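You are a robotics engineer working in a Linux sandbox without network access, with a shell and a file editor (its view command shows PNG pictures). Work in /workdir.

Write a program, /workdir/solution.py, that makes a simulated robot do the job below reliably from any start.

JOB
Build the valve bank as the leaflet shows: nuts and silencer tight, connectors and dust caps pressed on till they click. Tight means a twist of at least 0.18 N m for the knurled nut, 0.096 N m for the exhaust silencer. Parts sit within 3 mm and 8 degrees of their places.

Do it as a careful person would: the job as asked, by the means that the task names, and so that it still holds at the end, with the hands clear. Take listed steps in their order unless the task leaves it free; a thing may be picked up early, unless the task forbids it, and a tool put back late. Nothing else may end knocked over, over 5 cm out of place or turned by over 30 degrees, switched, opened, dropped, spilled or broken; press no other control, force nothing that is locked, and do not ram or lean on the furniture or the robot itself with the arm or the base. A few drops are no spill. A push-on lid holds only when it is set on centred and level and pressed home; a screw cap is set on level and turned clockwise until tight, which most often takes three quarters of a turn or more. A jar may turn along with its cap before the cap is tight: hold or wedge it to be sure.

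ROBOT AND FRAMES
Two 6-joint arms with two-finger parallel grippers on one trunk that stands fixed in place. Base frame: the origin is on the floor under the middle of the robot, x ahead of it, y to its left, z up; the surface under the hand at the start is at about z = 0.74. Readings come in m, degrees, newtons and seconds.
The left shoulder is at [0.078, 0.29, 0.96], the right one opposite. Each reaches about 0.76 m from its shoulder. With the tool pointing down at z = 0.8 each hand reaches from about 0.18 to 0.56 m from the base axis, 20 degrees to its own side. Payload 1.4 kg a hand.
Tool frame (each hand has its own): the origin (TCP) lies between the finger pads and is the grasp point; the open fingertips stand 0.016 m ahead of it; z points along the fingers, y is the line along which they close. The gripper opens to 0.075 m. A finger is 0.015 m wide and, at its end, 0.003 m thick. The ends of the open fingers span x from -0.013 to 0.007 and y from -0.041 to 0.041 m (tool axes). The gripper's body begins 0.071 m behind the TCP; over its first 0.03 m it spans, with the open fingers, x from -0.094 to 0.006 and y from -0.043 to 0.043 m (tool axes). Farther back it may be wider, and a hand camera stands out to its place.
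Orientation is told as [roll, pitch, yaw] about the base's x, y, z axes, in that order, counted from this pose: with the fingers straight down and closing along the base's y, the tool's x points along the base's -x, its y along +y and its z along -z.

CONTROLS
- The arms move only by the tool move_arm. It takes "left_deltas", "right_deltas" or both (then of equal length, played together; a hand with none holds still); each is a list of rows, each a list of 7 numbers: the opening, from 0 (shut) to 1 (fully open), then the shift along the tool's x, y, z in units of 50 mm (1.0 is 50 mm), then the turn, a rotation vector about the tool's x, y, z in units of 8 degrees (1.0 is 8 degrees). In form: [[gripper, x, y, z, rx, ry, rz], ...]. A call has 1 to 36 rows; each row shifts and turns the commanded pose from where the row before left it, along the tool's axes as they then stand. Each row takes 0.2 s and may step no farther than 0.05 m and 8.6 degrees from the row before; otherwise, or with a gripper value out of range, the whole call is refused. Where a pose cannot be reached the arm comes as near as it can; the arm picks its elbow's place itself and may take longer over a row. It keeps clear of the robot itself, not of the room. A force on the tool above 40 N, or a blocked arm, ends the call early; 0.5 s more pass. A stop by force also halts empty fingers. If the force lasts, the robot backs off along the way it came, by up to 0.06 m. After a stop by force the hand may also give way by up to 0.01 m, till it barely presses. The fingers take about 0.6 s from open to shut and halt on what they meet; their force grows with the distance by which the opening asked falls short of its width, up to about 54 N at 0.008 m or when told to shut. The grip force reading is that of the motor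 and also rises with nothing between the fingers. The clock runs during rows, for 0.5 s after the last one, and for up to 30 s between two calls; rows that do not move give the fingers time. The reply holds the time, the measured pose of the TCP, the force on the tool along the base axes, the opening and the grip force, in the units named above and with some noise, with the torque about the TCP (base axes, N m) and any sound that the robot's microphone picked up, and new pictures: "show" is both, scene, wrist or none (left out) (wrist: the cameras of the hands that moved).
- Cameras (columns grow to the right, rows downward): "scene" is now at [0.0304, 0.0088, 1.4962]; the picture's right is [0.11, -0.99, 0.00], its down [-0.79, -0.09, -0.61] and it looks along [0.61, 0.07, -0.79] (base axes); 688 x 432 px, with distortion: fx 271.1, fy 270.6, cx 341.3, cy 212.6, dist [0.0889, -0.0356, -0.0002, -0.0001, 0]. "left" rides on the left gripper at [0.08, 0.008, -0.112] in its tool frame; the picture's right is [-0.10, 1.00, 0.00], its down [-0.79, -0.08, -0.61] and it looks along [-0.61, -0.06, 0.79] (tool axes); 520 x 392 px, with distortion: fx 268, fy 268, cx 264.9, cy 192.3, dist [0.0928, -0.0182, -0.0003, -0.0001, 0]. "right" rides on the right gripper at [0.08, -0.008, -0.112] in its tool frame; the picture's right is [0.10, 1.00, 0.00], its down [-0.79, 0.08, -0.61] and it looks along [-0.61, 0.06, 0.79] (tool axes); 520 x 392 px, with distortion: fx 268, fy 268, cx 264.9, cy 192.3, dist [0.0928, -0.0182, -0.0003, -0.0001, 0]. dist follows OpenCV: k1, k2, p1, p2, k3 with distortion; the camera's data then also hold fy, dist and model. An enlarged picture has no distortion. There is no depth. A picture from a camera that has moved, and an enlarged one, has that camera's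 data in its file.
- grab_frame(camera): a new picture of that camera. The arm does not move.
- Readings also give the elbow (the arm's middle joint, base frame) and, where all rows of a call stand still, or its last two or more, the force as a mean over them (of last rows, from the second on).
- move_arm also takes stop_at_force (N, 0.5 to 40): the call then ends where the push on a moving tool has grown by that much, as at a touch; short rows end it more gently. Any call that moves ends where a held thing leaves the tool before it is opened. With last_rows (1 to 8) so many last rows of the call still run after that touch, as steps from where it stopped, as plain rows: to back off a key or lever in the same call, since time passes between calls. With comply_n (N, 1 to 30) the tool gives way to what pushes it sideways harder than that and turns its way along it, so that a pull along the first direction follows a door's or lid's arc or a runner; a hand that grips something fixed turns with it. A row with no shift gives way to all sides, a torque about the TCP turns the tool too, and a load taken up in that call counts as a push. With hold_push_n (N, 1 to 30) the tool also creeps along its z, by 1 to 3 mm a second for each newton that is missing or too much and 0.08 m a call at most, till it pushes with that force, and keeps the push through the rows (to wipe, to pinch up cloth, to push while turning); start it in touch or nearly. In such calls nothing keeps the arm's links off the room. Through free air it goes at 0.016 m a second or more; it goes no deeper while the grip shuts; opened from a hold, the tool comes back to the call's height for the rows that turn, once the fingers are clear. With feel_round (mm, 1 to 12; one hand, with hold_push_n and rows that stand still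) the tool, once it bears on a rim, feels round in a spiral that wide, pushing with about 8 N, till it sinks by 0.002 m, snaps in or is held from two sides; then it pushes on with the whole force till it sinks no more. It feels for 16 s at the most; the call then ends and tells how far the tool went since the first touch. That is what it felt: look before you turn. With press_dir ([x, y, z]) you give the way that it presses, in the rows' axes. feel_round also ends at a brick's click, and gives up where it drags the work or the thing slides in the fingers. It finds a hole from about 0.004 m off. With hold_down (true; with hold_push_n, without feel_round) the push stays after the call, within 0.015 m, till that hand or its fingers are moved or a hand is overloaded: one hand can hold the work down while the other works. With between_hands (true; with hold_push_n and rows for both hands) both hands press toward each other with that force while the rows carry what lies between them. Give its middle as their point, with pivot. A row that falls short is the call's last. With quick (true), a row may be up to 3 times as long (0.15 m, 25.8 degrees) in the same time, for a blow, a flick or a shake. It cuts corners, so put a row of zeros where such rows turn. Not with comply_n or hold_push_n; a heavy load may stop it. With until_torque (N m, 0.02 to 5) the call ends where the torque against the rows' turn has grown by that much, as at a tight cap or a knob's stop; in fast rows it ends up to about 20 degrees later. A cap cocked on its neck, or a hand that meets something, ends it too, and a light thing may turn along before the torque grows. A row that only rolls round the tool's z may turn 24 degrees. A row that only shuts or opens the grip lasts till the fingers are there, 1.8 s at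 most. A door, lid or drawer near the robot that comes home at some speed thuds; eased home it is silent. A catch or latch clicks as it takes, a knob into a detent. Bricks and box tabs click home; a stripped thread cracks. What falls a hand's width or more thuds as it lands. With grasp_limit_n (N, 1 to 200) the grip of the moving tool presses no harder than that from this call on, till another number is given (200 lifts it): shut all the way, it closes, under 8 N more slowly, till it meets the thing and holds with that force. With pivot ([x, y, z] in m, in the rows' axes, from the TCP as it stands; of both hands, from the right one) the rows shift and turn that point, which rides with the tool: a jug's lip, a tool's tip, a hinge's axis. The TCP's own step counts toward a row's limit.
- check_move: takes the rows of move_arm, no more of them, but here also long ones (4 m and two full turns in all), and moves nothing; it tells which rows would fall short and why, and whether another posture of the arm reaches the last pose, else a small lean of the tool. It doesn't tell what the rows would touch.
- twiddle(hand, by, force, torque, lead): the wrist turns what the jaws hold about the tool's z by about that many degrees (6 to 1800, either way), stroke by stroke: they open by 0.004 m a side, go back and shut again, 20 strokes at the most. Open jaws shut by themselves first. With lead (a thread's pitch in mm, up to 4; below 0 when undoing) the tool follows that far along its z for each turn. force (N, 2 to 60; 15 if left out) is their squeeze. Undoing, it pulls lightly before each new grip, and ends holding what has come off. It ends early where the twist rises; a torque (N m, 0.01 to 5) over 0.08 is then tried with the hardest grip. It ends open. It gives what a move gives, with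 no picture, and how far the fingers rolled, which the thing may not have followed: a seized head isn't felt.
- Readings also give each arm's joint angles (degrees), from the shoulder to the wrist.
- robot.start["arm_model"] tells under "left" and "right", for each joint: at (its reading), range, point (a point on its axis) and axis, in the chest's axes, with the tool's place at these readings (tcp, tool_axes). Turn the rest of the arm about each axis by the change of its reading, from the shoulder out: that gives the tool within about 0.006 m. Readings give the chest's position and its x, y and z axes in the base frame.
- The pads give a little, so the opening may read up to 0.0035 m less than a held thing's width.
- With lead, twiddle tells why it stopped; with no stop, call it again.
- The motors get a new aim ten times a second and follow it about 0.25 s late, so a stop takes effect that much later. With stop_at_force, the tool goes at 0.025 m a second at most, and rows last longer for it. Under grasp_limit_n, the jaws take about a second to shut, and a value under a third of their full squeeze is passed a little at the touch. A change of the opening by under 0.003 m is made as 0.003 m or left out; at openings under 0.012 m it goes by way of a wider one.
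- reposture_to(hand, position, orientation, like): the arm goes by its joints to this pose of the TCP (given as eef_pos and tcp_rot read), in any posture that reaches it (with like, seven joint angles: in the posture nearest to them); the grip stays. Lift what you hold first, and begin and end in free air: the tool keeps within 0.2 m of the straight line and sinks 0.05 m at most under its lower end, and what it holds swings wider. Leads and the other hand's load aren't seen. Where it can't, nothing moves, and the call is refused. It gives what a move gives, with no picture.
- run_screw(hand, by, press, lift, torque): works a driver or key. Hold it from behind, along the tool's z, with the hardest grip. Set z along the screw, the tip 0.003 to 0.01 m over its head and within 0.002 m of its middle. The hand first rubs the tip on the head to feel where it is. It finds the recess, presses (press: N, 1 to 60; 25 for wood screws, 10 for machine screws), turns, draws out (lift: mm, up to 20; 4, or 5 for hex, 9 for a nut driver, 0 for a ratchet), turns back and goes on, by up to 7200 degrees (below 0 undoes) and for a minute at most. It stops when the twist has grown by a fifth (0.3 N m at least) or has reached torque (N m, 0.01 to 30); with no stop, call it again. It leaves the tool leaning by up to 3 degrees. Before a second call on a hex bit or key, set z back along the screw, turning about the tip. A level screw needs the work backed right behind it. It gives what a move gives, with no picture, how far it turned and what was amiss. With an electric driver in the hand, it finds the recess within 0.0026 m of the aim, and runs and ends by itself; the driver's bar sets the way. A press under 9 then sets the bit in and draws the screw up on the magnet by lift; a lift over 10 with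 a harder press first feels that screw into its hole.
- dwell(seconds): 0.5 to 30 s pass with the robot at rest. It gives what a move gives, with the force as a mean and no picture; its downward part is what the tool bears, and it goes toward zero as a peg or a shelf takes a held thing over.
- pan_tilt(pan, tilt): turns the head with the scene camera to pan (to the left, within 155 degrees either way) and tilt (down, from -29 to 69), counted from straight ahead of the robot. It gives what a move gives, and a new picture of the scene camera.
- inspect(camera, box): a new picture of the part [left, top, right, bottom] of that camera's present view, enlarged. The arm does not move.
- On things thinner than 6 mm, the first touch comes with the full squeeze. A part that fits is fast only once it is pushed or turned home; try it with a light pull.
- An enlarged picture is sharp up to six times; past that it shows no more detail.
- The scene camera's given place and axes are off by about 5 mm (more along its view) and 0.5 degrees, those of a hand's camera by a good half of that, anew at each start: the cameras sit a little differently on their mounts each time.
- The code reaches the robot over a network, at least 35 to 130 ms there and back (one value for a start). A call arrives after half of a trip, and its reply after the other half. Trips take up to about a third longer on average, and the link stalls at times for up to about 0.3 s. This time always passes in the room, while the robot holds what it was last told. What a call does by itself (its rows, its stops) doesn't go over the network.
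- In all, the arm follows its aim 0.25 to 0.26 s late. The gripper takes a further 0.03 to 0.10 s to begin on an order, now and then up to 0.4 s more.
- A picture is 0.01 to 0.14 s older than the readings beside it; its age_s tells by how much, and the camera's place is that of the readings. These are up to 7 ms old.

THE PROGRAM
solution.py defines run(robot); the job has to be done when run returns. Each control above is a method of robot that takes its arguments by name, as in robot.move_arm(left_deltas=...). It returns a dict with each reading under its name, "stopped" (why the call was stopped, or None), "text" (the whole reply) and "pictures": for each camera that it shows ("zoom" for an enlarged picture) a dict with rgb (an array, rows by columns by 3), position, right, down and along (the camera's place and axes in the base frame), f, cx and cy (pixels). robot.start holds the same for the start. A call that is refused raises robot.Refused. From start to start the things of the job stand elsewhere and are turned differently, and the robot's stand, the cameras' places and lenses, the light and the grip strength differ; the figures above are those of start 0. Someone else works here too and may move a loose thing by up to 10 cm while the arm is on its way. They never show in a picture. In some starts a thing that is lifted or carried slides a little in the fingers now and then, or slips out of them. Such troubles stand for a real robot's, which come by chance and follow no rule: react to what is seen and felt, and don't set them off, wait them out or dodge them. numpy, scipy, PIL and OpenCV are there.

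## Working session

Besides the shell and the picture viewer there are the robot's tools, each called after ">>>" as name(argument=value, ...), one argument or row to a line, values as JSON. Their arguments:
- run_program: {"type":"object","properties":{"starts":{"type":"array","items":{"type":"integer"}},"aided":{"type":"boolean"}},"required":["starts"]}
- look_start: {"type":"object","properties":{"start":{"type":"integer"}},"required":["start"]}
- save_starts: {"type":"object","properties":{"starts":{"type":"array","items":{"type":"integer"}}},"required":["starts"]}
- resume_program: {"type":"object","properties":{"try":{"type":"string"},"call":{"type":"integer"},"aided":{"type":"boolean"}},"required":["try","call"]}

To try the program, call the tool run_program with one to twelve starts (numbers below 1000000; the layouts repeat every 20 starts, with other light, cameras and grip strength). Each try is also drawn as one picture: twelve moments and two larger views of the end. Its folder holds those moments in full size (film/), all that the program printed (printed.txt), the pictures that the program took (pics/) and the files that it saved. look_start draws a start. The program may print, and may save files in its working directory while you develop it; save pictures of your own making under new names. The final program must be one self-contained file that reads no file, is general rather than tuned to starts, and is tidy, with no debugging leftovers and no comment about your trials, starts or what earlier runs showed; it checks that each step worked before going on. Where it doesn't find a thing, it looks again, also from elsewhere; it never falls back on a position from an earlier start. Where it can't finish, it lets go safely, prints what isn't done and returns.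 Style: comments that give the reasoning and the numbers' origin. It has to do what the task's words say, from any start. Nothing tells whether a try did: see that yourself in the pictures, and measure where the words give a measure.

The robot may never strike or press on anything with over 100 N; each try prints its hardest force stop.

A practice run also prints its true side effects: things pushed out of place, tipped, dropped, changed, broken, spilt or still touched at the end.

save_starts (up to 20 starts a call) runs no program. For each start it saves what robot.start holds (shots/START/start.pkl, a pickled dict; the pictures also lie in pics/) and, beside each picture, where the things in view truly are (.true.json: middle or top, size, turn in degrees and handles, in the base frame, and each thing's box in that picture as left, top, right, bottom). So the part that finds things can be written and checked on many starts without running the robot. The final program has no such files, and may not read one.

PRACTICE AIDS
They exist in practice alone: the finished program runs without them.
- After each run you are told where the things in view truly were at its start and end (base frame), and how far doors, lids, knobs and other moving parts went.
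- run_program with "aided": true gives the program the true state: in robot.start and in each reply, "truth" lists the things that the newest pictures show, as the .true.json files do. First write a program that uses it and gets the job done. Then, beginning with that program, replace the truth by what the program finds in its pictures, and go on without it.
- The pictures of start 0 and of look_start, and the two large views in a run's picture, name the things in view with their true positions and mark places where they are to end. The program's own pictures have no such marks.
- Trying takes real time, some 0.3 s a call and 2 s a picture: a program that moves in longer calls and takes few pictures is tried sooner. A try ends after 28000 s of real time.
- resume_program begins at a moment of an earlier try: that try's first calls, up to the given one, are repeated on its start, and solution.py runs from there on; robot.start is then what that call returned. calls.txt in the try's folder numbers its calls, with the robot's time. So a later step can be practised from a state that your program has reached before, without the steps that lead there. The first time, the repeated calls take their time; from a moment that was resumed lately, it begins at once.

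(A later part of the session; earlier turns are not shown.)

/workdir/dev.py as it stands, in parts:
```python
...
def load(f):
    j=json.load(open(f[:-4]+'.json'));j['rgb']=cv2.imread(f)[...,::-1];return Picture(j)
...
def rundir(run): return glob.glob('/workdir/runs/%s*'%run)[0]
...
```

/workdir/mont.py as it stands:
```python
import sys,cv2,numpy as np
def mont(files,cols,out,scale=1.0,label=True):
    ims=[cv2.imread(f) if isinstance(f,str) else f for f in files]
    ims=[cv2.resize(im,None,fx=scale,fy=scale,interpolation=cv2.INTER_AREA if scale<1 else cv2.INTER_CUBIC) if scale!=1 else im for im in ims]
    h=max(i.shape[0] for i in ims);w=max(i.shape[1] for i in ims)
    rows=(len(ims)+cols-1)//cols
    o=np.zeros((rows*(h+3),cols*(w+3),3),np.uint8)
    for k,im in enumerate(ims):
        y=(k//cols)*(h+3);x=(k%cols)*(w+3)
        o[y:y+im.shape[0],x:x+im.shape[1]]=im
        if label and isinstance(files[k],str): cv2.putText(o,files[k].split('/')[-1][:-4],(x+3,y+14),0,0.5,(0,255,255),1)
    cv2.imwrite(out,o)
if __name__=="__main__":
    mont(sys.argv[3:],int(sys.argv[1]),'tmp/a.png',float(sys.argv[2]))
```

```bash
cd /workdir; cat src/45_find.py; cat dev.py
```

```text
# ---------------------------------------------------------------- the kinds of part

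class Kind:
    """What the robot knows of a kind of part. Its frame has the origin in the middle of its underside."""

    def __init__(self, name, make, height, width, top, hold=(0, 0, 0), squeeze=0, rests=(), grips=(),
                 period=0, stand=0.0, pitch=0.0, black=()):
        self.name = name
        self.shape, self.rough = make(0.6 if height < 29 else 0.9), make(1.5)
        self.height, self.width = height, width
        self.top = top                          # rings of colour on its top: (inner, outer radius, colour)
        self.hold = np.array(hold, float)       # where the fingertips grip it to fit it
        self.squeeze = squeeze                  # newtons
        self.rests = unit(np.array([-UP, *rests], float))       # its sides that can face down
        self.grips = grips                      # to turn it over: (point between the pads, closing axis, width)
        self.period = period                    # degrees after which it looks the same; 0 if round
        self.stand = stand                      # height of its origin over the board
        self.pitch = pitch                      # of its thread
        self.black = np.reshape(black, (-1, 3))    # places on it that are black and tell its front from its back
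        self.middle = np.array([0, 0, height / 2])

    def resting(self, down, yaw, spot):
        """Its pose when it lies on a spot with this side down."""
        rot = yawed(yaw) @ turn(math.acos(-down[2]) * unit(np.cross(UP, down) + (1e-9, 0, 0)))
        points = self.rough.points @ rot.T
        return pose(spot - np.r_[points.mean(axis=0)[:2], points[:, 2].min()], rot)


FLANK = (0, 1, 0)
FACES = [FLANK, (0, -1, 0), (1, 0, 0), (-1, 0, 0), UP]


def round_grips(height, width):
    return [((0, 0, height / 2), 0, width), ((0, 0, height / 2), 2, height)]


def washer(name, radius, height, bore, squeeze, colour, pitch=0.0):
    return Kind(name, lambda step: washer_shape(step, radius, height, bore), height, 2 * radius,
                [(0, bore - 1.5, "shade"), (bore + 2, radius - 2, colour)],
                (-1.5, 0, 2.2), squeeze, [FLANK], round_grips(height, 2 * radius), pitch=pitch)


def coil(colour):
    return Kind(colour + " coil", coil_shape, 42, 36, [(0, 3.5, "shade"), (6.5, 9, "grey"), (12, 16, colour)],
                (4, 0, 22), 30, FACES, [((15.85, 0, 17), 0, 68), ((6, 0, 21), 1, 36), ((9, 0, 21), 2, 42)], period=360)


SILENCER = Kind("silencer", silencer_shape, 28, 18.25, [(0, 4, "brown")], (-1.5, 0, 2.5), 20,
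                [(0, 1, 0.15)], [((0, 0, 18), 0, 14), ((0, 0, 10), 2, 36)], period=60, stand=10, pitch=1.0)
CAP = Kind("dust cap", cap_shape, 14, 18, [(0, 7, "yellow")], (-1.5, 0, 3), 20, [FLANK, UP], round_grips(14, 18))
SPACER = washer("spacer", 14, 9, 5.3, 20, "steel")
COILS = [coil(colour) for colour in ("black", "blue", "green")]     # from the left, as on the leaflet
RING = washer("seal ring", 12.5, 8, 5.3, 10, "red")
NUT = washer("nut", 13, 13, 4.3, 25, "brass", pitch=1.25)
CONNECTOR = Kind("connector", connector_shape, 30, 28, [(0, 2.5, "orange"), (6, 11, "grey")], (0, 0, 17), 45,
                 FACES, [((6, 0, 17), 0, 40), ((0, 0, 15), 1, 28), ((0, 0, 15), 2, 30)], period=360,
                 black=[(x, 6.5 * math.cos(a), 17 + 6.5 * math.sin(a)) for x in (19, 22, 25) for a in np.arange(0, 6.2, 0.4)])
# These two are only in the way: the silencer's holder, and whatever lies about unrecognised.
HOLDER = Kind("holder", holder_shape, 10, 28, [(0, 12, "black")], period=90)
UNKNOWN = Kind("unknown thing", lambda step: washer_shape(step, 11, 18, 5), 18, 22, [])
KINDS = [SILENCER, CAP, SPACER, *COILS, RING, NUT, CONNECTOR]


class Part:
    def __init__(self, kind, at, strayed=False):
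        self.kind, self.at = kind, at
        self.strayed = strayed                  # it has left its place, so it may lie any way up and on anything
        self.width = kind.width                 # across the grip


# ---------------------------------------------------------------- finding the parts from the head

# Hue (degrees), saturation and value, with the block's top taken as white. The ranges lie round
# what the head camera showed in several lights.
ANY = (-999, 999)
COLOURS = {
    "bench": ((155, 195), (0.2, 1), (0.2, 0.8)),
    "board": (ANY, (0, 0.2), (0.3, 9)),         # with the shadows on it
    "shade": (ANY, ANY, (0, 0.55)),
    "black": (ANY, (0, 0.45), (0, 0.42)),
    "grey": (ANY, (0, 0.22), (0.45, 0.88)),
    "steel": (ANY, (0, 0.2), (0.8, 1.25)),
    "red": ((-15, 14), (0.5, 1), (0.5, 9)),
    "orange": ((15, 36), (0.45, 1), (0.8, 9)),
    "brown": ((18, 37), (0.45, 1), (0.35, 1)),
    "brass": ((35, 47), (0.5, 0.78), (0.68, 1.08)),
    "yellow": ((43, 58), (0.7, 1), (0.92, 9)),
    "green": ((115, 153), (0.38, 1), (0.45, 9)),
    "blue": ((205, 240), (0.45, 1), (0.55, 9)),
}


def to_hsv(rgb):
    hsv = cv2.cvtColor(np.float32(rgb).reshape(1, -1, 3), cv2.COLOR_RGB2HSV).reshape(rgb.shape)
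    hsv[..., 0] = wrapped(hsv[..., 0] - 120) + 120          # keep the reds together
    return hsv


def has_colour(hsv, name):
    return np.all([(hsv[..., k] >= low) & (hsv[..., k] <= high) for k, (low, high) in enumerate(COLOURS[name])], axis=0)


def coverage(picture, shape, at, blockers=(), reach=2):
    """How well the shape's edges lie on edges of the picture, to within reach px: 0 to 1."""
    index, points, tangents = visible_edges(picture, shape, at, blockers)
    if len(index) < 20:
        return 0.0
    offset, weight = picture.nearest_edges(*edge_normals(picture, at, points[index], tangents[index]), reach)
    return float(np.mean(weight * np.exp(-2 * (offset / reach) ** 2)))


class Head:
    """The scene camera. The bank defines the room: the camera is placed by where it sees the bank."""

    # Pan and tilt. The first puts the bench, from 0.25 to 0.75 m ahead, in the middle of the view.
    POSES = [(0.0, 56.0), (0.0, 48.0), (12.0, 56.0), (-12.0, 56.0)]
    BANK_AREA = (510.0, 0.0, BLOCK_Z)

    def __init__(self, robot, pan, tilt):
        self.robot = robot
        self.lens = Picture(robot.pan_tilt(pan=pan, tilt=tilt)["pictures"]["scene"])
        self.camera = self.lens.camera
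        self.white = None

    def tile(self, point, span=500):
        box = self.lens.box_round(carry(inverse(self.camera), point), span)
        return Picture(self.robot.inspect(camera="scene", box=box)["pictures"]["zoom"])

    def find_bank(self):
        """The bank's pose, or None. It is bolted level, so its fitted height and lean correct the camera."""
        shape, back = bank_shape(2.0), inverse(self.lens.camera)
        doubt = np.linalg.inv(spread((35, 35, 7), (0.6, 0.6, 5), back[:3, :3]))
        for shift in ((0, 0, 0), (0, 130, 0), (0, -130, 0), (-100, 0, 0), (100, 0, 0)):
            guess = pose(np.add(self.BANK_AREA, shift))
            picture = self.tile(guess[:3, 3])
            fit = search_shape(picture, shape, back @ guess, doubt)
            if fit.share > 0.6:
                seen = picture.camera @ fit.at
                bank = pose((*seen[:2, 3], BLOCK_Z), yawed(yaw_of(seen)))
                self.camera = bank @ inverse(fit.at)
                bare = [(x, y, 0) for x in (-25, -15) for y in (-100, -40, -32, 32, 40, 98)]
                self.white = np.median(picture.colours(picture.pixels(carry(fit.at, bare))), axis=0)
                return bank
        return None

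    def survey(self, kinds, built, bank):
        """A list of Part: those of these kinds that stand upright on the bench, and unknown things."""
        found, odd, eye = [], [], self.camera[:3, 3]
        known = Shape().add(built, bank).add(Shape().lathe([(5.3, 0), (5.3, 3)], *EXHAUST), bank)
        for x, y in [(x, y) for x in (390, 600) for y in (340, 0, -340)]:
            picture = self.tile((x, y, MAT_Z))
            hsv = to_hsv(picture.smooth / self.white)
            odd.append(self.odd_points(picture, hsv, bank))
            for kind in kinds:
                found += [self.examine(picture, kind, top) for top in self.tops(picture, hsv, kind)
                          if self.in_reach(top) and not known.hides(top[None], eye, 3.0)[0]]
        parts = []
        # Tiles overlap, and a piece of one thing may pass for another: the best sighting stands.
        # True sightings found 0.59 or more of their edges, false ones 0.4; a plain box is more easily mistaken.
        for rating, part in sorted(found, key=lambda entry: (entry[1].kind is HOLDER, -entry[0])):
            if rating > (0.72 if part.kind is HOLDER else 0.5) and not known.hides(carry(part.at, [part.kind.middle]), eye, 1.0)[0]:
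                parts.append(part)
                known.add(part.kind.rough, part.at)
                if part.kind is SILENCER:       # its holder, turned any way
                    known.add(Shape().lathe([(19, -10), (19, 0)]), part.at)
        odd = np.unique(2 * np.round(np.vstack(odd) / 2), axis=0)           # one point for every 2 x 2 mm
        odd = odd[self.in_reach(odd) & ~known.hides(odd, eye, 5.0)]
        self.odd = odd  #D
        while len(odd):
            crowd = cKDTree(odd).query_ball_point(odd, 12, return_length=True)
            if crowd.max() < 35:            # half of what a dust cap covers
                break
            away = np.linalg.norm(odd - odd[crowd.argmax()], axis=1)
            x, y, z = odd[away < 28].mean(axis=0)
            parts.append(Part(UNKNOWN, pose((x, y, MAT_Z if z < BLOCK_Z else BLOCK_Z)), strayed=True))
            parts[-1].crowd = crowd.max()  #D
            odd = odd[away > 45]
        return parts

    @staticmethod
    def in_reach(points):
        """Within 625 mm of the nearer shoulder, and on the bench."""
        x, y = points[..., 0], np.abs(points[..., 1])
        return (np.hypot(x - 78, y - 290) < 625) & (x > 220) & (y < 540)

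    def odd_points(self, picture, hsv, bank):
        """Points on bench or block that show a foreign colour, or a sharp edge that is not a board's rim."""
        bench = has_colour(hsv, "bench")
        foreign = cv2.morphologyEx(np.uint8(~bench & ~has_colour(hsv, "board")), cv2.MORPH_OPEN, np.ones((7, 7)))
        edge = np.hypot(*(cv2.Sobel(hsv[..., 2], cv2.CV_32F, *order, scale=0.125) for order in ((1, 0), (0, 1)))) > 0.035
        rows, columns = np.nonzero(foreign | edge & ~cv2.dilate(np.uint8(bench), np.ones((15, 15))))
        rays = picture.rays(np.c_[columns, rows]) @ self.camera[:3, :3].T
        low, high = (self.camera[:3, 3] + rays * (z - self.camera[2, 3]) / rays[:, 2:] for z in (MAT_Z, BLOCK_Z + 6))
        on_block = (np.abs(carry(inverse(bank), high)[:, :2] - (-13, -20)) < (36, 120)).all(axis=1)
        return np.where(on_block[:, None], high, low)

    def tops(self, picture, hsv, kind):
        """Places where the kind's rings of colour show, in a map of the plane of its top at 1 mm a pixel."""
        z = MAT_Z + kind.stand + kind.height
        frame = np.array([(0, 0), (1, 0), (1, 1), (0, 1)]) * (picture.width, picture.height)
        rays = picture.rays(frame) @ self.camera[:3, :3].T
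        corners = self.camera[:2, 3] + rays[:, :2] * (z - self.camera[2, 3]) / rays[:, 2:]
        low = corners.min(axis=0)
        size = tuple(int(v) for v in np.minimum(corners.max(axis=0) - low, 1000))
        warp = cv2.getPerspectiveTransform(np.float32(frame), np.float32(corners - low))
        radius = np.hypot(*np.mgrid[-17:18, -17:18])
        score = 1.0
        for inner, outer, colour in kind.top:
            ring = np.float32((radius >= inner) & (radius <= outer))
            score *= cv2.filter2D(cv2.warpPerspective(np.float32(has_colour(hsv, colour)), warp, size), -1, ring / ring.sum())
        score = cv2.GaussianBlur(score, (0, 0), 1.0)
        while score.max() > 0.4:
            row, column = np.unravel_index(np.argmax(score), score.shape)
            yield np.array([low[0] + column, low[1] + row, z])
            score[max(row - 18, 0):row + 19, max(column - 18, 0):column + 19] = 0

    def examine(self, picture, kind, top):
        """The best fit of the kind standing under this top: the share of its edges found, and the part."""
        back = inverse(self.camera)
        trust = spread(3, (2, 2, 6 if kind.period else 0.5), back[:3, :3])
        guesses = [back @ pose(top - kind.height * UP, yawed(yaw)) for yaw in np.arange(0, kind.period or 1, 4)]
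        guesses.sort(key=lambda at: -coverage(picture, kind.rough, at) - self.blackness(picture, kind, at))
        fits = [fit_shape([picture], kind.rough, slide_onto(picture, kind.rough, at, 12), at, trust, reaches=(6, 5, 4, 3, 2, 2))
                for at in guesses[:6]]
        best = max(fits, key=lambda fit: fit.share + self.blackness(picture, kind, fit.at))
        seen = self.camera @ best.at
        whole = picture.inside(picture.pixels(carry(best.at, kind.rough.points))).all()
        return best.share * whole, Part(kind, pose((*seen[:2, 3], MAT_Z + kind.stand), yawed(yaw_of(seen))))

    def blackness(self, picture, kind, at):
        """A bonus of up to 0.3 for a pose that puts the kind's black places on black."""
        shown = kind.black[~kind.rough.hides(kind.black, inverse(at)[:3, 3], -2.0)]
        if not len(shown):
            return 0.0
        return 0.3 * has_colour(to_hsv(picture.colours(picture.pixels(carry(at, shown))) / self.white), "black").mean()


def identify(picture, kind, back, spot, blockers):
    """The fit of a part that lies, any way up, within some 25 mm of a spot. back leads from the room to the camera."""
    guesses = [back @ kind.resting(down, yaw, spot) for down in kind.rests
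               for yaw in range(0, 360 if abs(down[2]) < 0.5 else kind.period or 1, 12)]
    guesses = [slide_onto(picture, kind.rough, at, 28, blockers, kind.middle) for at in guesses]
    guesses.sort(key=lambda at: -coverage(picture, kind.rough, at, blockers, 6))
    fits = []
    for at in guesses[:24]:
        trust = spread(5, (7, 7, 7 if kind.period else 0.01), at[:3, :3])
        fits.append(fit_shape([picture], kind.shape, at, at, trust, blockers, reaches=(12, 10, 8, 6, 4, 3, 2, 2)))
    identify.fits = fits  #D
    # A side with few edges fits many things, so it is the edges found that count, less those missed.
    return max(fits, key=lambda fit: fit.count * (fit.share - 0.45))
import functools,itertools,math,pickle,json,glob,sys,time
import numpy as np,cv2
from scipy.spatial import ConvexHull, cKDTree
from scipy.spatial.transform import Rotation
for _f in sorted(glob.glob('/workdir/src/*.py')): exec(compile(open(_f).read(),_f,'exec'))
from mont import mont
np.set_printoptions(suppress=True,precision=2,linewidth=180)
def load(f):
    j=json.load(open(f[:-4]+'.json'));j['rgb']=cv2.imread(f)[...,::-1];return Picture(j)
def overlay(pic,items,s=2,flip=True,gam=0.7,blockers=()):
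    im=cv2.resize(((pic.rgb[...,::-1]/255.)**gam*255).astype(np.uint8),None,fx=s,fy=s,interpolation=cv2.INTER_CUBIC)
    for shape,at in items:
        idx,P,T=visible_edges(pic,shape,at,blockers)
        if not len(idx): continue
        px,n=edge_normals(pic,at,P[idx],T[idx]);o,w=pic.nearest_edges(px,n,2)
        for p,oo,ww in zip(px,o,w):
            cv2.circle(im,tuple(np.round(((p+.5)*s-.5)*8).astype(int)),7,(0,255,0) if ww>0.1 and abs(oo)<1 else (255,0,255),-1,cv2.LINE_AA,3)
    return im[::-1,::-1].copy() if flip else im
def log(*a): print(*a)
def g6(v): return np.round(np.asarray(v)*[1,1,1,57.3,57.3,57.3],2)
class Fake:
    pics=0;n=0
def rundir(run): return glob.glob('/workdir/runs/%s*'%run)[0]
def restore(run,name,robot=Fake()):
    class U(pickle.Unpickler):
        def persistent_load(s,i): return robot if i=='robot' else [k for k in KINDS if k.name==i[5:]][0] if i[:5]=='kind:' else globals()[i[4:]]
    return U(open(rundir(run)+'/ck_%s.pkl'%name,'rb')).load()[1]
def picfile(run,k): return [x for x in sorted(glob.glob(rundir(run)+'/pics/*.png'),key=lambda x:int(x.split('/')[-1].split('_')[0])) if '/000_' not in x][k-1]
def pic(run,k): return load(picfile(run,k))
```

```bash
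cd /workdir; for s in 109 110 111 112; do echo "#### $s"; grep -E "====|MISHAP|PRACTICE|examine|regrasp|set down|survey|touch" runs/023_start$s/log.txt | cut -c1-210; done
```

```text
#### 109
==== silencer [0] 0.0
survey p8 [504.87 -11.85 778.  ] 21 seal ring [422. 253.] -0; seal ring [458. 191.] -0; blue coil [489. 292.] 30; seal ring [386. 315.] -0; green coil [525. 229.] 30; dust cap [ 398. -306.] -0; dust cap [ 379. 
PRACTICE DROP silencer lean 53 [ 563.45 -380.1   869.07]
MISHAP [35] silencer practice drop
survey p26 [504.87 -11.85 778.  ] 22 holder [ 582. -356.] 74; unknown thing [ 566. -386.] 0; unknown thing [ 680. -218.] 0; unknown thing [ 683. -158.] 0;
  examine p27 silencer [ 565.55 -386.43  746.  ] 0.81 486 [ 567.1  -389.53  756.84] up [-0.01 -0.99 -0.13] yaw 72
  regrasp 19.7 w 14 fingers [ 0.47 -0.16 -0.87]
  set down 12.1 lean 12 [335.48 -54.29 778.57] [ 0.51 -0.6  -0.62]
  touch [-0.13  0.89  4.39] [-1.9 -1.9  7.3]
  examine p32 silencer [339.83 -59.17 746.  ] 0.83 455 [336.47 -55.9  747.11] up [-0.01 -0.    1.  ] yaw -7
==== left dust cap [252] 394.9
MISHAP [255] left dust cap the dust cap is not where it was
survey p67 [504.87 -11.85 778.  ] 21 dust cap [ 403. -394.] -0; holder [ 583. -357.] 74; unknown thing [ 680. -218.] 0; unknown thing [ 683. -158.] 0;
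PRACTICE DROP left dust cap lean 58 [ 389.81 -291.05  897.37]
MISHAP [279] left dust cap practice drop
survey p78 [504.87 -11.85 778.  ] 21 dust cap [ 403. -394.] -0; holder [ 588. -360.] 74; unknown thing [ 326. -309.] 0; unknown thing [ 680. -218.] 0; unknown thing [ 683. -158.] 0;
==== middle dust cap [329] 523.9
  examine p87 dust cap [ 403.33 -393.92  746.  ] 0.83 372 [ 401.88 -396.18  748.52] up [-0.01 -0.01  1.  ] yaw -0
PRACTICE DROP middle dust cap lean 46 [ 384.41 -390.07  841.34]
MISHAP [344] middle dust cap practice drop
survey p98 [504.87 -11.85 778.  ] 20 dust cap [ 381. -402.] -0; holder [ 583. -357.] 74; unknown thing [ 326. -309.] 0; unknown thing [ 680. -218.] 0; unknown thing [ 683. -158.] 0;
  examine p99 dust cap [ 381.45 -401.94  746.  ] 0.81 374 [ 380.42 -405.33  748.02] up [-0.01 -0.    1.  ] yaw -0
==== right dust cap [399] 636.8
  examine p108 dust cap [ 326.14 -309.48  746.  ] 0.92 386 [ 331.34 -311.14  751.61] up [-0.01 -1.    0.04] yaw 88
  regrasp 17.8 w 18 fingers [ 0.5  -0.02 -0.87]
MISHAP [402] right dust cap a pose was out of reach
survey p114 [504.87 -11.85 778.  ] 19 holder [ 589. -360.] 74; unknown thing [ 326. -309.] 0; unknown thing [ 680. -218.] 0; unknown thing [ 683. -158.] 0;
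  examine p115 dust cap [ 326.14 -309.48  746.  ] 0.93 386 [ 331.01 -311.16  751.47] up [-0.01 -1.    0.04] yaw 89
  regrasp 20.8 w 14 fingers [ 0.01  0.26 -0.97]
  set down 20.1 lean 91 [342.75 -61.   764.53] [-0.18  0.21 -0.96]
  touch [-0.08  0.14 -1.66] [1.3 0.6 0.6]
  examine p120 dust cap [339.9  -59.89 746.  ] 0.94 386 [343.53 -48.37 750.29] up [ 0.03 -1.    0.03] yaw 128
  regrasp 5.6 w 18 fingers [ 0.56  0.45 -0.69]
  set down 4.5 lean 0 [334.57 -53.38 759.99] [ 0.44 -0.51 -0.74]
  touch [0.61 0.67 4.97] [-2.3 -2.1  7.8]
  examine p125 dust cap [340.64 -59.38 746.  ] 0.81 313 [352.91 -64.77 750.51] up [-0.03 -1.    0.03] yaw -158
  regrasp 5.6 w 18 fingers [-0.26  0.67 -0.69]
  set down 4.5 lean 0 [334.   -52.69 759.73] [ 0.44 -0.51 -0.74]
  touch [0.53 0.95 4.68] [-0.7 -2.2  8.2]
  examine p130 dust cap [340.53 -59.06 746.  ] 0.83 373 [339.8  -58.78 741.55] up [-0.01  0.    1.  ] yaw 0
PRACTICE DROP right dust cap lean 44 [319.81 -69.04 848.91]
MISHAP [497] right dust cap practice drop
survey p141 [504.87 -11.85 778.  ] 19 holder [ 583. -357.] 74; unknown thing [277. -34.] 0; unknown thing [ 680. -218.] 0; unknown thing [ 683. -158.] 0;
  examine p142 dust cap [276.91 -34.06 746.  ] 0.89 381 [282.24 -32.81 750.46] up [-0.   -1.    0.06] yaw 94
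  regrasp 20.6 w 18 fingers [ 0.72  0.04 -0.69]
MISHAP [515] right dust cap a pose was out of reach
survey p148 [504.87 -11.85 778.  ] 19 holder [ 583. -357.] 74; unknown thing [277. -34.] 0; unknown thing [ 680. -218.] 0; unknown thing [ 683. -158.] 0;
  examine p149 dust cap [276.91 -34.06 746.  ] 0.9 381 [282.19 -33.04 750.84] up [-0.   -1.    0.06] yaw 93
  regrasp 20.9 w 18 fingers [ 0.  0. -1.]
  set down 20.0 lean 90 [340.37 -59.83 764.83] [ 0.05  0.05 -1.  ]
  touch [-0.34 -0.55 -0.67] [0.1 0.8 0.2]
  examine p154 dust cap [339.68 -60.55 746.  ] 0.94 389 [348.07 -52.23 749.83] up [ 0.   -1.    0.06] yaw 131
  regrasp 5.6 w 18 fingers [ 0.54  0.47 -0.69]
  set down 4.5 lean 1 [334.17 -52.93 760.84] [ 0.42 -0.49 -0.77]
  touch [ 0.95  0.99 -0.53] [0.3 0.4 1.3]
  examine p159 dust cap [341.01 -59.   746.  ] 0.82 373 [341.54 -55.88 741.12] up [-0.01  0.    1.  ] yaw 0
#### 110
==== silencer [0] 0.0
survey p8 [491.06  -9.75 778.  ] 20 seal ring [527. 227.] 0; blue coil [566. 326.] 26; seal ring [464. 356.] -0; green coil [597. 260.] 26; seal ring [495. 291.] -0; nut [ 540. -359.] -0; spacer [441. 265.] 0; 
PRACTICE DROP silencer lean 38 [ 665.39 -335.88  878.88]
MISHAP [40] silencer practice drop
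survey p26 [491.06  -9.75 778.  ] 20 unknown thing [ 656. -302.] 0;
  examine p27 silencer [ 655.52 -302.47  746.  ] 0.85 468 [ 657.75 -299.18  757.83] up [-0.01 -0.99 -0.15] yaw 101
  regrasp 21.8 w 14 fingers [ 0.49  0.09 -0.87]
  set down 8.9 lean 9 [336.2  -55.23 778.57] [ 0.51 -0.6  -0.62]
  touch [0.73 1.34 6.06] [-0.1  3.6  6.8]
  examine p32 silencer [340.81 -58.85 746.  ] 0.81 454 [338.26 -56.   746.6 ] up [-0.01  0.    1.  ] yaw 43
==== left dust cap [264] 402.0
PRACTICE DROP left dust cap lean 56 [ 450.33 -283.07  869.52]
MISHAP [278] left dust cap practice drop
survey p71 [491.06  -9.75 778.  ] 19 unknown thing [ 476. -290.] 0;
==== middle dust cap [327] 502.5
PRACTICE DROP middle dust cap lean 48 [ 485.79 -432.23  857.16]
MISHAP [341] middle dust cap practice drop
survey p90 [491.06  -9.75 778.  ] 18 unknown thing [ 476. -290.] 0; unknown thing [ 486. -439.] 0;
  examine p91 dust cap [ 485.52 -438.53  746.  ] 0.76 305 [ 482.24 -443.7   757.09] up [-0.01 -1.   -0.01] yaw 2
  regrasp 2.2 w 18 fingers [ 0.02 -0.64 -0.77]
  set down 0.2 lean 2 [331.88 -66.97 760.83] [ 0.56  0.48 -0.67]
  touch [ 1.17  0.13 -1.  ] [ 0.1 -0.7  1.3]
  examine p96 dust cap [341.24 -59.9  746.  ] 0.81 372 [339.51 -62.13 741.04] up [-0.01  0.    1.  ] yaw -0
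==== right dust cap [434] 665.2
  examine p112 dust cap [ 476.39 -289.89  746.  ] 0.73 305 [ 473.44 -295.41  756.74] up [-0.   -1.    0.06] yaw -6
  regrasp 5.2 w 18 fingers [-0.06 -0.5  -0.87]
MISHAP [451] right dust cap stopped in row 2 (right hand): the arm was blocked (hand on something outside); the commanded pose is now the measured one
survey p120 [491.06  -9.75 778.  ] 17 unknown thing [ 476. -290.] 0;
  examine p121 dust cap [ 476.41 -290.07  746.  ] 0.74 306 [ 473.37 -294.73  756.99] up [-0.   -1.    0.06] yaw -6
  regrasp 21.0 w 18 fingers [ 0. -0. -1.]
  set down 20.1 lean 89 [341.8  -58.54 764.94] [ 0.  0. -1.]
  touch [-0.46 -0.35 -0.94] [ 0.4 -1.   0.6]
  examine p126 dust cap [339.5 -60.4 746. ] 0.91 385 [345.96 -53.96 749.94] up [ 0.   -1.    0.03] yaw 132
  regrasp 5.6 w 18 fingers [ 0.54  0.48 -0.69]
  set down 4.5 lean 1 [333.56 -52.43 758.37] [ 0.44 -0.51 -0.74]
  touch [1.36 0.95 8.21] [-2.1 -4.1 13.3]
  examine p131 dust cap [341.46 -59.03 746.  ] 0.83 372 [342.57 -66.63 740.74] up [-0.01  0.    1.  ] yaw -1
PRACTICE DROP right dust cap lean 35 [313.64 -61.62 865.93]
MISHAP [524] right dust cap practice drop
survey p142 [491.06  -9.75 778.  ] 17 holder [ 677. -345.] 7; unknown thing [416. -43.] 0;
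  examine p143 dust cap [415.84 -42.93 746.  ] 0.86 384 [412.53 -49.18 751.08] up [ 0.01 -1.    0.04] yaw -39
  regrasp 22.7 w 14 fingers [ 0.56 -0.45 -0.69]
  set down 22.4 lean 89 [342.72 -67.64 759.07] [-0.13  0.71 -0.69]
  touch [-0.96 -0.09 -1.43] [-1.8 -1.1  1.2]
  examine p148 dust cap [339.01 -60.08 746.  ] 0.87 383 [348.16 -58.64 749.8 ] up [-0.01 -1.    0.04] yaw 102
  regrasp 5.6 w 18 fingers [ 0.71  0.14 -0.69]
  set down 4.6 lean 1 [334.7  -53.75 761.04] [ 0.44 -0.51 -0.74]
  touch [0.29 0.56 3.65] [-1.2 -2.2  6.5]
  examine p153 dust cap [340.31 -59.43 746.  ] 0.82 372 [339.71 -62.76 740.92] up [-0.01  0.    1.  ] yaw -0
#### 111
==== silencer [0] 0.0
survey p8 [495.5   -5.35 778.  ] 19 seal ring [488. 273.] 0; seal ring [500. 202.] -0; seal ring [475. 344.] -0; green coil [576. 216.] 10; dust cap [ 444. -442.] -0; nut [ 495. -295.] -0; dust cap [ 435. -298.
PRACTICE DROP silencer lean 41 [ 619.64 -336.89  877.25]
MISHAP [34] silencer practice drop
survey p26 [495.5   -5.35 778.  ] 20 holder [ 637. -361.] 93; unknown thing [ 609. -334.] 0;
  examine p27 silencer [ 609.48 -334.43  746.  ] 0.75 481 [ 613.24 -325.73  757.79] up [ 0.01 -0.99 -0.15] yaw 131
  regrasp 21.4 w 14 fingers [ 0.37  0.33 -0.87]
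  set down 18.7 lean 16 [335.33 -54.28 778.57] [ 0.51 -0.6  -0.62]
  touch [0.51 0.71 3.98] [0.1 1.8 3.5]
  examine p32 silencer [340.54 -59.33 746.  ] 0.31 422 [352.12 -89.23 752.8 ] up [-0.1  -0.99 -0.12] yaw 39
  examine p33 silencer [340.54 -59.33 746.  ] 0.24 331 [352.81 -73.4  739.07] up [ 0.07 -0.99 -0.12] yaw -146
  examine p34 silencer [340.54 -59.33 746.  ] 0.76 505 [356.   -84.14 750.51] up [-0.   -0.99 -0.15] yaw -140
  regrasp 23.8 w 14 fingers [-0. -0. -1.]
  set down 23.0 lean 99 [333.31 -65.83 763.76] [ 0.  0. -1.]
  touch [ 0.39  0.6  -1.64] [ 0.8  1.2 -0.7]
  examine p39 silencer [340.47 -59.39 746.  ] 0.89 480 [347.29 -55.78 749.95] up [-0.   -0.99 -0.16] yaw 130
  regrasp 5.9 w 14 fingers [ 0.55  0.46 -0.69]
  set down 4.7 lean 2 [334.25 -52.91 778.26] [ 0.5  -0.58 -0.64]
  touch [ 0.02  1.92 -0.41] [0.  4.6 0.1]
  examine p44 silencer [340.04 -57.99 746.  ] 0.8 454 [340.03 -55.82 746.13] up [-0.01  0.    1.  ] yaw 40
==== left dust cap [301] 498.4
PRACTICE DROP left dust cap lean 55 [ 421.04 -312.07  876.81]
MISHAP [314] left dust cap practice drop
survey p83 [495.5   -5.35 778.  ] 19 holder [ 631. -357.] 4; unknown thing [ 427. -317.] 0;
==== middle dust cap [365] 601.5
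PRACTICE DROP middle dust cap lean 51 [ 432.66 -442.45  873.43]
MISHAP [378] middle dust cap practice drop
survey p102 [495.5   -5.35 778.  ] 18 dust cap [ 424. -429.] -0; holder [ 631. -357.] 4; unknown thing [ 427. -317.] 0;
  examine p103 dust cap [ 423.93 -429.47  746.  ] 0.8 372 [ 425.12 -432.58  762.44] up [-0. -0. -1.] yaw 125
  regrasp 25.7 w 18 fingers [ 0.72 -0.   -0.69]
  set down 24.6 lean 92 [333.39 -52.1  760.85] [ 0.44 -0.51 -0.74]
  touch [0.43 0.33 3.31] [-0.2 -1.8  5.3]
  examine p108 dust cap [340.47 -59.67 746.  ] 0.8 301 [330.69 -50.5  750.58] up [-0.   -1.    0.04] yaw -130
  regrasp 20.9 w 18 fingers [-0. -0. -1.]
  set down 20.0 lean 90 [341.34 -59.   765.18] [ 0.03  0.02 -1.  ]
  touch [ 0.8   0.92 -1.05] [0.9 0.9 0.6]
  examine p113 dust cap [340.85 -59.04 746.  ] 0.9 386 [348.46 -52.64 749.91] up [ 0.   -1.    0.03] yaw 130
  regrasp 5.6 w 18 fingers [ 0.55  0.46 -0.69]
  set down 4.5 lean 0 [334.05 -52.84 759.53] [ 0.44 -0.51 -0.74]
  touch [0.99 1.3  4.61] [1.3 3.3 6.8]
  examine p118 dust cap [341.05 -58.69 746.  ] 0.81 373 [339.47 -62.39 741.  ] up [-0.01  0.    1.  ] yaw -0
==== right dust cap [509] 842.2
  examine p134 dust cap [ 427.42 -316.59  746.  ] 0.75 315 [ 422.94 -321.23  757.77] up [-0.01 -1.    0.03] yaw -17
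  regrasp 1.7 w 18 fingers [-0.19 -0.61 -0.77]
  set down 0.0 lean 0 [333.83 -65.48 759.6 ] [ 0.56  0.48 -0.67]
  touch [-0.61  0.24 -0.78] [-1.2 -0.5  1.2]
  examine p139 dust cap [339.36 -59.76 746.  ] 0.82 372 [338.92 -62.74 740.78] up [-0.01  0.    1.  ] yaw -0
PRACTICE DROP right dust cap lean 46 [310.8  -72.59 841.34]
MISHAP [550] right dust cap practice drop
survey p150 [495.5   -5.35 778.  ] 17 holder [ 636. -360.] 93; unknown thing [299. -33.] 0;
  examine p151 dust cap [299.28 -32.74 746.  ] 0.83 369 [298.96 -33.16 755.15] up [-0.01 -0.   -1.  ] yaw 159
  regrasp 25.7 w 18 fingers [ 0.72 -0.   -0.69]
MISHAP [568] right dust cap a pose was out of reach
survey p157 [495.5   -5.35 778.  ] 17 holder [ 631. -357.] 4; unknown thing [299. -33.] 0;
  examine p158 dust cap [299.15 -33.04 746.  ] 0.82 369 [299.28 -33.4  755.02] up [-0.  0. -1.] yaw -137
  regrasp 25.7 w 18 fingers [ 0.62  0.36 -0.69]
MISHAP [582] right dust cap a pose was out of reach
survey p164 [495.5   -5.35 778.  ] 17 holder [ 638. -361.] 94; unknown thing [299. -33.] 0;
  examine p165 dust cap [299.16 -33.01 746.  ] 0.81 369 [299.05 -32.7  755.09] up [-0.01 -0.   -1.  ] yaw 173
  regrasp 25.7 w 18 fingers [ 0.36  0.62 -0.69]
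  set down 24.6 lean 91 [333.26 -51.92 760.45] [ 0.44 -0.51 -0.74]
  touch [0.17 0.83 2.56] [-0.3 -1.5  3.9]
  examine p170 dust cap [340.18 -59.13 746.  ] 0.81 304 [331.31 -50.69 750.5 ] up [ 0.02 -1.    0.03] yaw -140
  regrasp 19.3 w 18 fingers [-0.33  0.38 -0.87]
  set down 17.8 lean 16 [334.69 -53.57 760.84] [ 0.44 -0.51 -0.74]
  touch [0.28 1.09 3.18] [0.7 3.6 2.1]
  examine p175 dust cap [340.29 -58.9  746.  ] 0.31 325 [308.03 -30.97 755.69] up [-0.01 -0.94 -0.35] yaw -130
  examine p176 dust cap [340.29 -58.9  746.  ] 0.65 372 [313.72 -31.74 756.81] up [-0.03 -0.07 -1.  ] yaw 54
  regrasp 25.9 w 18 fingers [ 0.64 -0.33 -0.69]
MISHAP [645] right dust cap a pose was out of reach
survey p182 [495.5   -5.35 778.  ] 17 holder [ 631. -357.] 93; unknown thing [312. -29.] 0;
  examine p183 dust cap [312.39 -28.95 746.  ] 0.83 372 [312.36 -28.72 755.15] up [-0.01 -0.   -1.  ] yaw 157
  regrasp 25.7 w 18 fingers [ 0.36  0.62 -0.69]
  set down 24.5 lean 90 [333.27 -51.83 761.98] [ 0.44 -0.51 -0.74]
  touch [0.2  0.31 1.14] [-0.7  0.   0. ]
  examine p188 dust cap [340.22 -59.69 746.  ] 0.83 310 [333.75 -49.95 750.25] up [-0.   -1.    0.04] yaw -140
  regrasp 17.7 w 18 fingers [-0.32  0.38 -0.87]
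  set down 16.6 lean 16 [334.31 -53.09 761.19] [ 0.44 -0.51 -0.74]
  touch [0.42 0.48 2.73] [0.9 6.5 1.6]
  examine p193 dust cap [340.41 -59.55 746.  ] 0.83 373 [338.35 -53.69 741.  ] up [-0.01  0.    1.  ] yaw 1
#### 112
==== silencer [0] 0.0
survey p8 [494.79 -11.57 778.  ] 20 seal ring [497. 369.] -0; seal ring [493. 297.] -0; seal ring [489. 225.] -0; nut [ 543. -468.] -0; blue coil [570. 294.] -4; green coil [566. 222.] -4; nut [ 504. -407.] -0;
PRACTICE DROP silencer lean 52 [ 605.13 -340.    886.28]
MISHAP [36] silencer practice drop
survey p26 [494.79 -11.57 778.  ] 21 connector [ 547. -381.] 32; holder [ 615. -335.] 33; unknown thing [ 572. -337.] 0; unknown thing [692. 241.] 0;
  examine p27 silencer [ 572.34 -336.59  746.  ] 0.74 495 [ 558.28 -327.44  758.39] up [-0.   -0.99 -0.15] yaw -139
  regrasp 25.0 w 36 fingers [ 0.2   0.17 -0.97]
MISHAP [61] silencer stopped in row 6 (right hand): the held thing left the tool; the commanded pose is now the measured one
survey p35 [494.79 -11.57 778.  ] 21 connector [ 547. -381.] 32; holder [ 614. -335.] 33; unknown thing [ 570. -339.] 0; unknown thing [692. 239.] 0;
  examine p36 silencer [ 569.78 -338.72  746.  ] 0.76 509 [ 553.32 -328.16  758.25] up [-0.   -0.99 -0.15] yaw -137
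  regrasp 29.1 w 14 fingers [ 0.34 -0.36 -0.87]
  set down 27.5 lean 99 [334.8  -54.11 761.52] [-0.26  0.31 -0.91]
  touch [-0.8  -0.28 -1.21] [-0.7 -1.   0.4]
  examine p41 silencer [339.2  -60.29 746.  ] 0.82 433 [342.43 -64.2  750.44] up [-0.   -0.99 -0.15] yaw 41
  regrasp 2.1 w 14 fingers [ 0.42 -0.48 -0.77]
  set down 1.2 lean 3 [329.42 -69.34 777.93] [ 0.63  0.54 -0.56]
  touch [-0.9   1.19 -1.29] [-0.4  0.7 -0.3]
  examine p46 silencer [339.   -58.65 746.  ] 0.85 443 [336.82 -58.06 747.48] up [-0.01 -0.    1.  ] yaw 13
==== left dust cap [294] 458.8
PRACTICE DROP left dust cap lean 55 [ 382.27 -404.13  848.96]
MISHAP [308] left dust cap practice drop
survey p85 [494.79 -11.57 778.  ] 20 connector [ 547. -381.] 32; holder [ 615. -335.] 33; unknown thing [ 394. -388.] 0; unknown thing [692. 239.] 0;
==== middle dust cap [360] 561.2
PRACTICE DROP middle dust cap lean 47 [ 484.64 -508.32  885.36]
MISHAP [373] middle dust cap practice drop
survey p104 [494.79 -11.57 778.  ] 19 connector [ 547. -381.] 33; holder [ 615. -335.] 33; unknown thing [ 488. -496.] 0; unknown thing [ 394. -388.] 0; unknown thing [692. 240.] 0;
  examine p105 dust cap [ 487.64 -496.22  746.  ] 0.86 385 [ 491.85 -495.61  756.45] up [ 0.   -1.    0.06] yaw 98
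  regrasp 5.6 w 18 fingers [ 0.71  0.1  -0.69]
  set down 4.6 lean 1 [334.06 -53.19 759.22] [ 0.42 -0.49 -0.77]
  touch [-0.16  0.44  0.86] [-0.7 -0.5  2.7]
  examine p110 dust cap [339.85 -59.56 746.  ] 0.83 374 [343.27 -58.92 740.86] up [-0.  0.  1.] yaw -0
==== right dust cap [458] 715.2
  examine p126 dust cap [ 394.06 -388.19  746.  ] 0.86 372 [ 391.05 -386.79  761.31] up [-0.01  0.   -1.  ] yaw -117
  regrasp 25.7 w 18 fingers [ 0.62  0.36 -0.69]
MISHAP [464] right dust cap the dust cap is not where it was
survey p133 [494.79 -11.57 778.  ] 18 connector [ 547. -381.] 32; holder [ 615. -335.] 33; unknown thing [ 394. -388.] 0; unknown thing [692. 241.] 0;
  examine p134 dust cap [ 393.99 -388.09  746.  ] 0.87 369 [ 391.16 -386.62  761.35] up [-0.  0. -1.] yaw -119
  regrasp 25.7 w 18 fingers [ 0.72  0.   -0.69]
  set down 24.7 lean 92 [333.24 -52.11 761.2 ] [ 0.44 -0.51 -0.74]
  touch [0.01 0.26 2.69] [-1.9 -3.2  5.5]
  examine p139 dust cap [340.   -59.75 746.  ] 0.84 309 [335.04 -49.42 749.65] up [ 0.   -1.    0.06] yaw -137
  regrasp 19.3 w 18 fingers [-0.34  0.37 -0.87]
  set down 16.9 lean 14 [334.36 -53.42 762.47] [ 0.45 -0.53 -0.72]
  touch [0.36 0.56 5.63] [-2.1 -1.2  8.6]
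  examine p144 dust cap [340.35 -59.51 746.  ] 0.84 302 [333.87 -51.82 749.83] up [-0.01 -1.    0.06] yaw 47
  regrasp 1.8 w 18 fingers [ 0.46 -0.44 -0.77]
  set down 0.0 lean 1 [332.04 -66.86 761.43] [ 0.55  0.47 -0.69]
  touch [-0.43 -0.52 -1.44] [ 0.1 -0.8  0.6]
  examine p149 dust cap [339.53 -60.51 746.  ] 0.84 374 [337.84 -59.89 741.  ] up [-0.  0.  1.] yaw 0
PRACTICE DROP right dust cap lean 37 [315.36 -39.83 871.06]
MISHAP [568] right dust cap practice drop
survey p160 [494.79 -11.57 778.  ] 18 connector [ 547. -381.] 32; holder [ 615. -335.] 33; unknown thing [366. -30.] 0; unknown thing [692. 240.] 0;
  examine p161 dust cap [366.42 -30.05 746.  ] 0.84 310 [369.21 -36.17 749.61] up [-0.01 -1.    0.06] yaw 26
  regrasp 1.8 w 18 fingers [ 0.28 -0.58 -0.77]
  set down 0.0 lean 1 [331.57 -67.23 760.71] [ 0.56  0.48 -0.67]
  touch [-0.84 -0.28 -0.57] [-1.7 -1.3  2.6]
  examine p166 dust cap [339.17 -60.28 746.  ] 0.84 374 [338.29 -57.65 740.87] up [-0.01  0.    1.  ] yaw 0
```

```bash
cd /workdir; for s in 109 111; do grep -B7 -A1 "MISHAP.*out of reach" runs/023_start$s/log.txt | cut -c1-420; done; grep -B12 -A1 "MISHAP.*blocked" runs/023_start110/log.txt | cut -c1-300
```

```text
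    press 16 [1.86 3.1  0.43] [ 2.2  2.3 15.3] True w 17.0
  bank p106 True 0.79 1553 [ 0.63 -0.35 -0.1   0.04  0.01 -0.05]
  fitted p107 middle dust cap 0.92 397 [ 0.   -0.03  0.28] slide -0.9 lean 0.1 yaw 0.4
==== right dust cap [399] 636.8
  examine p108 dust cap [ 326.14 -309.48  746.  ] 0.92 386 [ 331.34 -311.14  751.61] up [-0.01 -1.    0.04] yaw 88
  regrasp 17.8 w 18 fingers [ 0.5  -0.02 -0.87]
   [402] right hand out of reach, approached as far as the arm can: row 9 (row 9: the arm would meet the robot's body; short by 0.007 m and 0.0 degrees)
MISHAP [402] right dust cap a pose was out of reach
  renew [ 4.03 -1.72  5.52 -0.05 -0.93  0.02] [ 1.53 -0.52  2.32 -0.1  -0.42 -0.04]
--
  renew [ 1.34  1.08  3.49  0.21 -0.37  0.12] [ 1.54  0.78  3.39  0.21 -0.37  0.02]
  bank p134 True 0.73 1781 [0.28 0.55 0.27 0.14 0.12 0.03]
  fitted p135 right dust cap 0.4 266 [  0.03  -0.52 -13.1 ] slide 3.7 lean 2.2 yaw -0.0
survey p141 [504.87 -11.85 778.  ] 19 holder [ 583. -357.] 74; unknown thing [277. -34.] 0; unknown thing [ 680. -218.] 0; unknown thing [ 683. -158.] 0;
  examine p142 dust cap [276.91 -34.06 746.  ] 0.89 381 [282.24 -32.81 750.46] up [-0.   -1.    0.06] yaw 94
  regrasp 20.6 w 18 fingers [ 0.72  0.04 -0.69]
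   [515] right hand out of reach, approached as far as the arm can: row 12 (row 12: the arm would meet the robot's body; short by 0.029 m and 0.0 degrees)
MISHAP [515] right dust cap a pose was out of reach
  renew [ 1.74  0.56  5.87  0.22 -0.19 -0.1 ] [ 0.64  1.16  3.27  0.16 -0.08  0.02]
  renew [ 0.58  1.46  3.61  0.35 -0.13 -0.06] [ 0.58  1.46  3.61  0.25 -0.16 -0.06]
  bank p143 True 0.72 1738 [-0.11 -0.05  0.14  0.07  0.06  0.05]
  fitted p144 right dust cap 0.42 266 [  0.02  -0.39 -13.15] slide 3.6 lean 1.7 yaw -0.0
survey p150 [495.5   -5.35 778.  ] 17 holder [ 636. -360.] 93; unknown thing [299. -33.] 0;
  examine p151 dust cap [299.28 -32.74 746.  ] 0.83 369 [298.96 -33.16 755.15] up [-0.01 -0.   -1.  ] yaw 159
  regrasp 25.7 w 18 fingers [ 0.72 -0.   -0.69]
   [568] right hand out of reach, approached as far as the arm can: row 12 (row 12: the arm would meet the robot's body; short by 0.031 m and 0.0 degrees)
MISHAP [568] right dust cap a pose was out of reach
  renew [ 0.08 -0.07  6.74  0.53 -0.33  0.07] [ 0.08  0.83  3.74  0.41 -0.22  0.03]
survey p157 [495.5   -5.35 778.  ] 17 holder [ 631. -357.] 4; unknown thing [299. -33.] 0;
  examine p158 dust cap [299.15 -33.04 746.  ] 0.82 369 [299.28 -33.4  755.02] up [-0.  0. -1.] yaw -137
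  regrasp 25.7 w 18 fingers [ 0.62  0.36 -0.69]
   [582] right hand out of reach, approached as far as the arm can: row 10 (row 10: the arm would meet the robot's body; short by 0.033 m and 0.0 degrees)
MISHAP [582] right dust cap a pose was out of reach
  renew [ 1.87  2.6   4.9   0.42 -0.33 -0.1 ] [ 0.87  0.8   2.4   0.32 -0.27 -0.07]
--
  set down 17.8 lean 16 [334.69 -53.57 760.84] [ 0.44 -0.51 -0.74]
  bank p174 True 0.85 338 [ 0.48  0.19 -0.    0.02 -0.01 -0.  ]
  touch [0.28 1.09 3.18] [0.7 3.6 2.1]
  examine p175 dust cap [340.29 -58.9  746.  ] 0.31 325 [308.03 -30.97 755.69] up [-0.01 -0.94 -0.35] yaw -130
  examine p176 dust cap [340.29 -58.9  746.  ] 0.65 372 [313.72 -31.74 756.81] up [-0.03 -0.07 -1.  ] yaw 54
  regrasp 25.9 w 18 fingers [ 0.64 -0.33 -0.69]
   [645] right hand out of reach, approached as far as the arm can: row 20 (row 20: the arm would meet the robot's body; short by 0.031 m and 0.0 degrees)
MISHAP [645] right dust cap a pose was out of reach
  renew [ 0.32  0.48  2.08  0.68 -0.    0.04] [-0.38  0.48  1.68  0.45  0.03  0.12]
    press 10 [ 0.92 -1.2   1.47] [-2.3  1.6  9.6] False w 16.9
   [429] heard: snap
    press 13 [ 1.03 -1.91  0.8 ] [-4.9  2.6 12.5] True w 16.9
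  bank p110 True 0.84 1537 [ 0.45  0.26  0.2  -0.05  0.01  0.03]
  fitted p111 middle dust cap 0.93 391 [0.   0.01 0.09] slide -0.5 lean 0.1 yaw -0.2
==== right dust cap [434] 665.2
  examine p112 dust cap [ 476.39 -289.89  746.  ] 0.73 305 [ 473.44 -295.41  756.74] up [-0.   -1.    0.06] yaw -6
  regrasp 5.2 w 18 fingers [-0.06 -0.5  -0.87]
  renew [ 0.82 -0.56 -2.68 -0.3   0.17  0.13] [ 0.62 -0.56 -1.18 -0.31 -0.09  0.19]
  part p113 0.8 301 [-0.83 -1.26  0.47 -0.08  0.02 -0.13]
  part p114 0.91 301 [ 0.09 -0.06  0.59  0.3  -0.04  0.04]
   [451] stops so far: 1 | stopped in row 2 (right hand): the arm was blocked (hand on something outside); the commanded pose is now the measured one
MISHAP [451] right dust cap stopped in row 2 (right hand): the arm was blocked (hand on something outside); the commanded pose is now the measured one
   [452] stops so far: 1
```

```bash
cd /workdir; cat t25.py; cat > t50.py <<'E'
from dev import *
def recs(run):
    f=open(rundir(run)+'/calls.pkl','rb');out=[]
    while 1:
        try: out.append(pickle.load(f))
        except EOFError: return out
for run,ns in (('023_start109',(402,515)),('023_start111',(568,582,645))):
    R=recs(run)
    for n in ns:
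        r=R[n-1];print(run,n,r[1],len(r[2].get('right_deltas',[])));print('\n'.join(l for l in r[3]['text'].split('\n') if not l.startswith(('left','chest','head'))))
E
python3 t50.py
```

```text
from dev import *
def recs(run):
    f=open(rundir(run)+'/calls.pkl','rb');L=[]
    while True:
        try:L.append(pickle.load(f))
        except EOFError:return L
if __name__=='__main__':
  for run,ns in (('021_start103',(1395,1500,1540,367,366)),('021_start101',(1342,))):
    for n,name,k,r in recs(run):
        s='left' if n<400 else 'right'
        if n in ns and s+'_joint angles' in r: print(run,n,r[s+'_joint angles'],r[s+'_eef_pos'],r[s+'_grip_width'],r.get('heard'))
  ims=[cv2.imread(picfile('021_start103',k)) for k in (90,97)]+[cv2.imread(picfile('021_start101',k)) for k in (258,260)]
  ims=[cv2.resize(i,(520,392))[::-1,::-1] for i in ims]
  cv2.imwrite('tmp/a.png',np.vstack([np.hstack(ims[:2]),np.hstack(ims[2:])]))
023_start109 402 move_arm 12
clock: 645.2
right_eef_pos: [0.3134, -0.3107, 0.8174]
right_tcp_rot: [0.7, -34.0, -4.0]
right_contact_force: [-4.6, 2.5, 2.9]
right_ft_torque: [0.03, 0.1, -0.01]
right_grip_width: 0.0289
right_grip_force: 0.0
right_joint angles: [-2.5, -9.0, 0.0, 158.1, -3.1, 90.2, 1.2]
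right_elbow: [0.0392, -0.299, 1.221]
right hand out of reach, approached as far as the arm can: row 9 (row 9: the arm would meet the robot's body; short by 0.007 m and 0.0 degrees)
right joints allow a turn about the tool's z of: [120.0, -130.0]
023_start109 515 move_arm 16
clock: 845.0
right_eef_pos: [0.2506, -0.0183, 0.8577]
right_tcp_rot: [6.5, -47.6, -2.5]
right_contact_force: [0.4, 3.8, -0.2]
right_ft_torque: [-0.07, -0.01, -0.03]
right_grip_width: 0.036
right_grip_force: 0.0
right_joint angles: [69.9, 6.9, 0.0, 134.5, 12.4, 131.7, 59.5]
right_elbow: [0.0781, -0.2509, 1.222]
right hand out of reach, approached as far as the arm can: row 12 (row 12: the arm would meet the robot's body; short by 0.029 m and 0.0 degrees)
right joints allow a turn about the tool's z of: [50.0, -100.0]
023_start111 568 move_arm 16
clock: 958.3
right_eef_pos: [0.2842, -0.0251, 0.8581]
right_tcp_rot: [6.9, -47.4, -6.8]
right_contact_force: [2.2, 2.6, 0.0]
right_ft_torque: [-0.01, 0.06, 0.05]
right_grip_width: 0.0295
right_grip_force: 0.1
right_joint angles: [63.8, 9.0, 0.0, 132.1, 11.0, 130.5, 57.1]
right_elbow: [0.0872, -0.2449, 1.2209]
right hand out of reach, approached as far as the arm can: row 12 (row 12: the arm would meet the robot's body; short by 0.031 m and 0.0 degrees)
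right joints allow a turn about the tool's z of: [60.0, -130.0]
023_start111 582 move_arm 14
clock: 991.5
right_eef_pos: [0.2865, -0.029, 0.8597]
right_tcp_rot: [4.4, -49.4, 25.0]
right_contact_force: [-0.1, 0.4, -1.3]
right_ft_torque: [0.03, -0.03, 0.05]
right_grip_width: 0.0362
right_grip_force: 0.1
right_joint angles: [56.7, 0.8, 0.0, 146.0, -13.2, 109.4, 21.3]
right_elbow: [0.073, -0.2799, 1.224]
right hand out of reach, approached as far as the arm can: row 10 (row 10: the arm would meet the robot's body; short by 0.033 m and 0.0 degrees)
right joints allow a turn about the tool's z of: [100.0, -110.0]
023_start111 645 move_arm 24
clock: 1114.2
right_eef_pos: [0.2989, -0.0185, 0.852]
right_tcp_rot: [6.7, -45.2, -33.6]
right_contact_force: [-0.3, -0.4, 0.4]
right_ft_torque: [-0.07, 0.09, 0.03]
right_grip_width: 0.0283
right_grip_force: 0.0
right_joint angles: [63.5, 24.3, 0.0, 109.6, 43.7, 135.5, 93.3]
right_elbow: [0.1179, -0.1848, 1.2011]
right hand out of reach, approached as far as the arm can: row 20 (row 20: the arm would meet the robot's body; short by 0.031 m and 0.0 degrees)
right joints allow a turn about the tool's z of: [20.0, 0.0]
```

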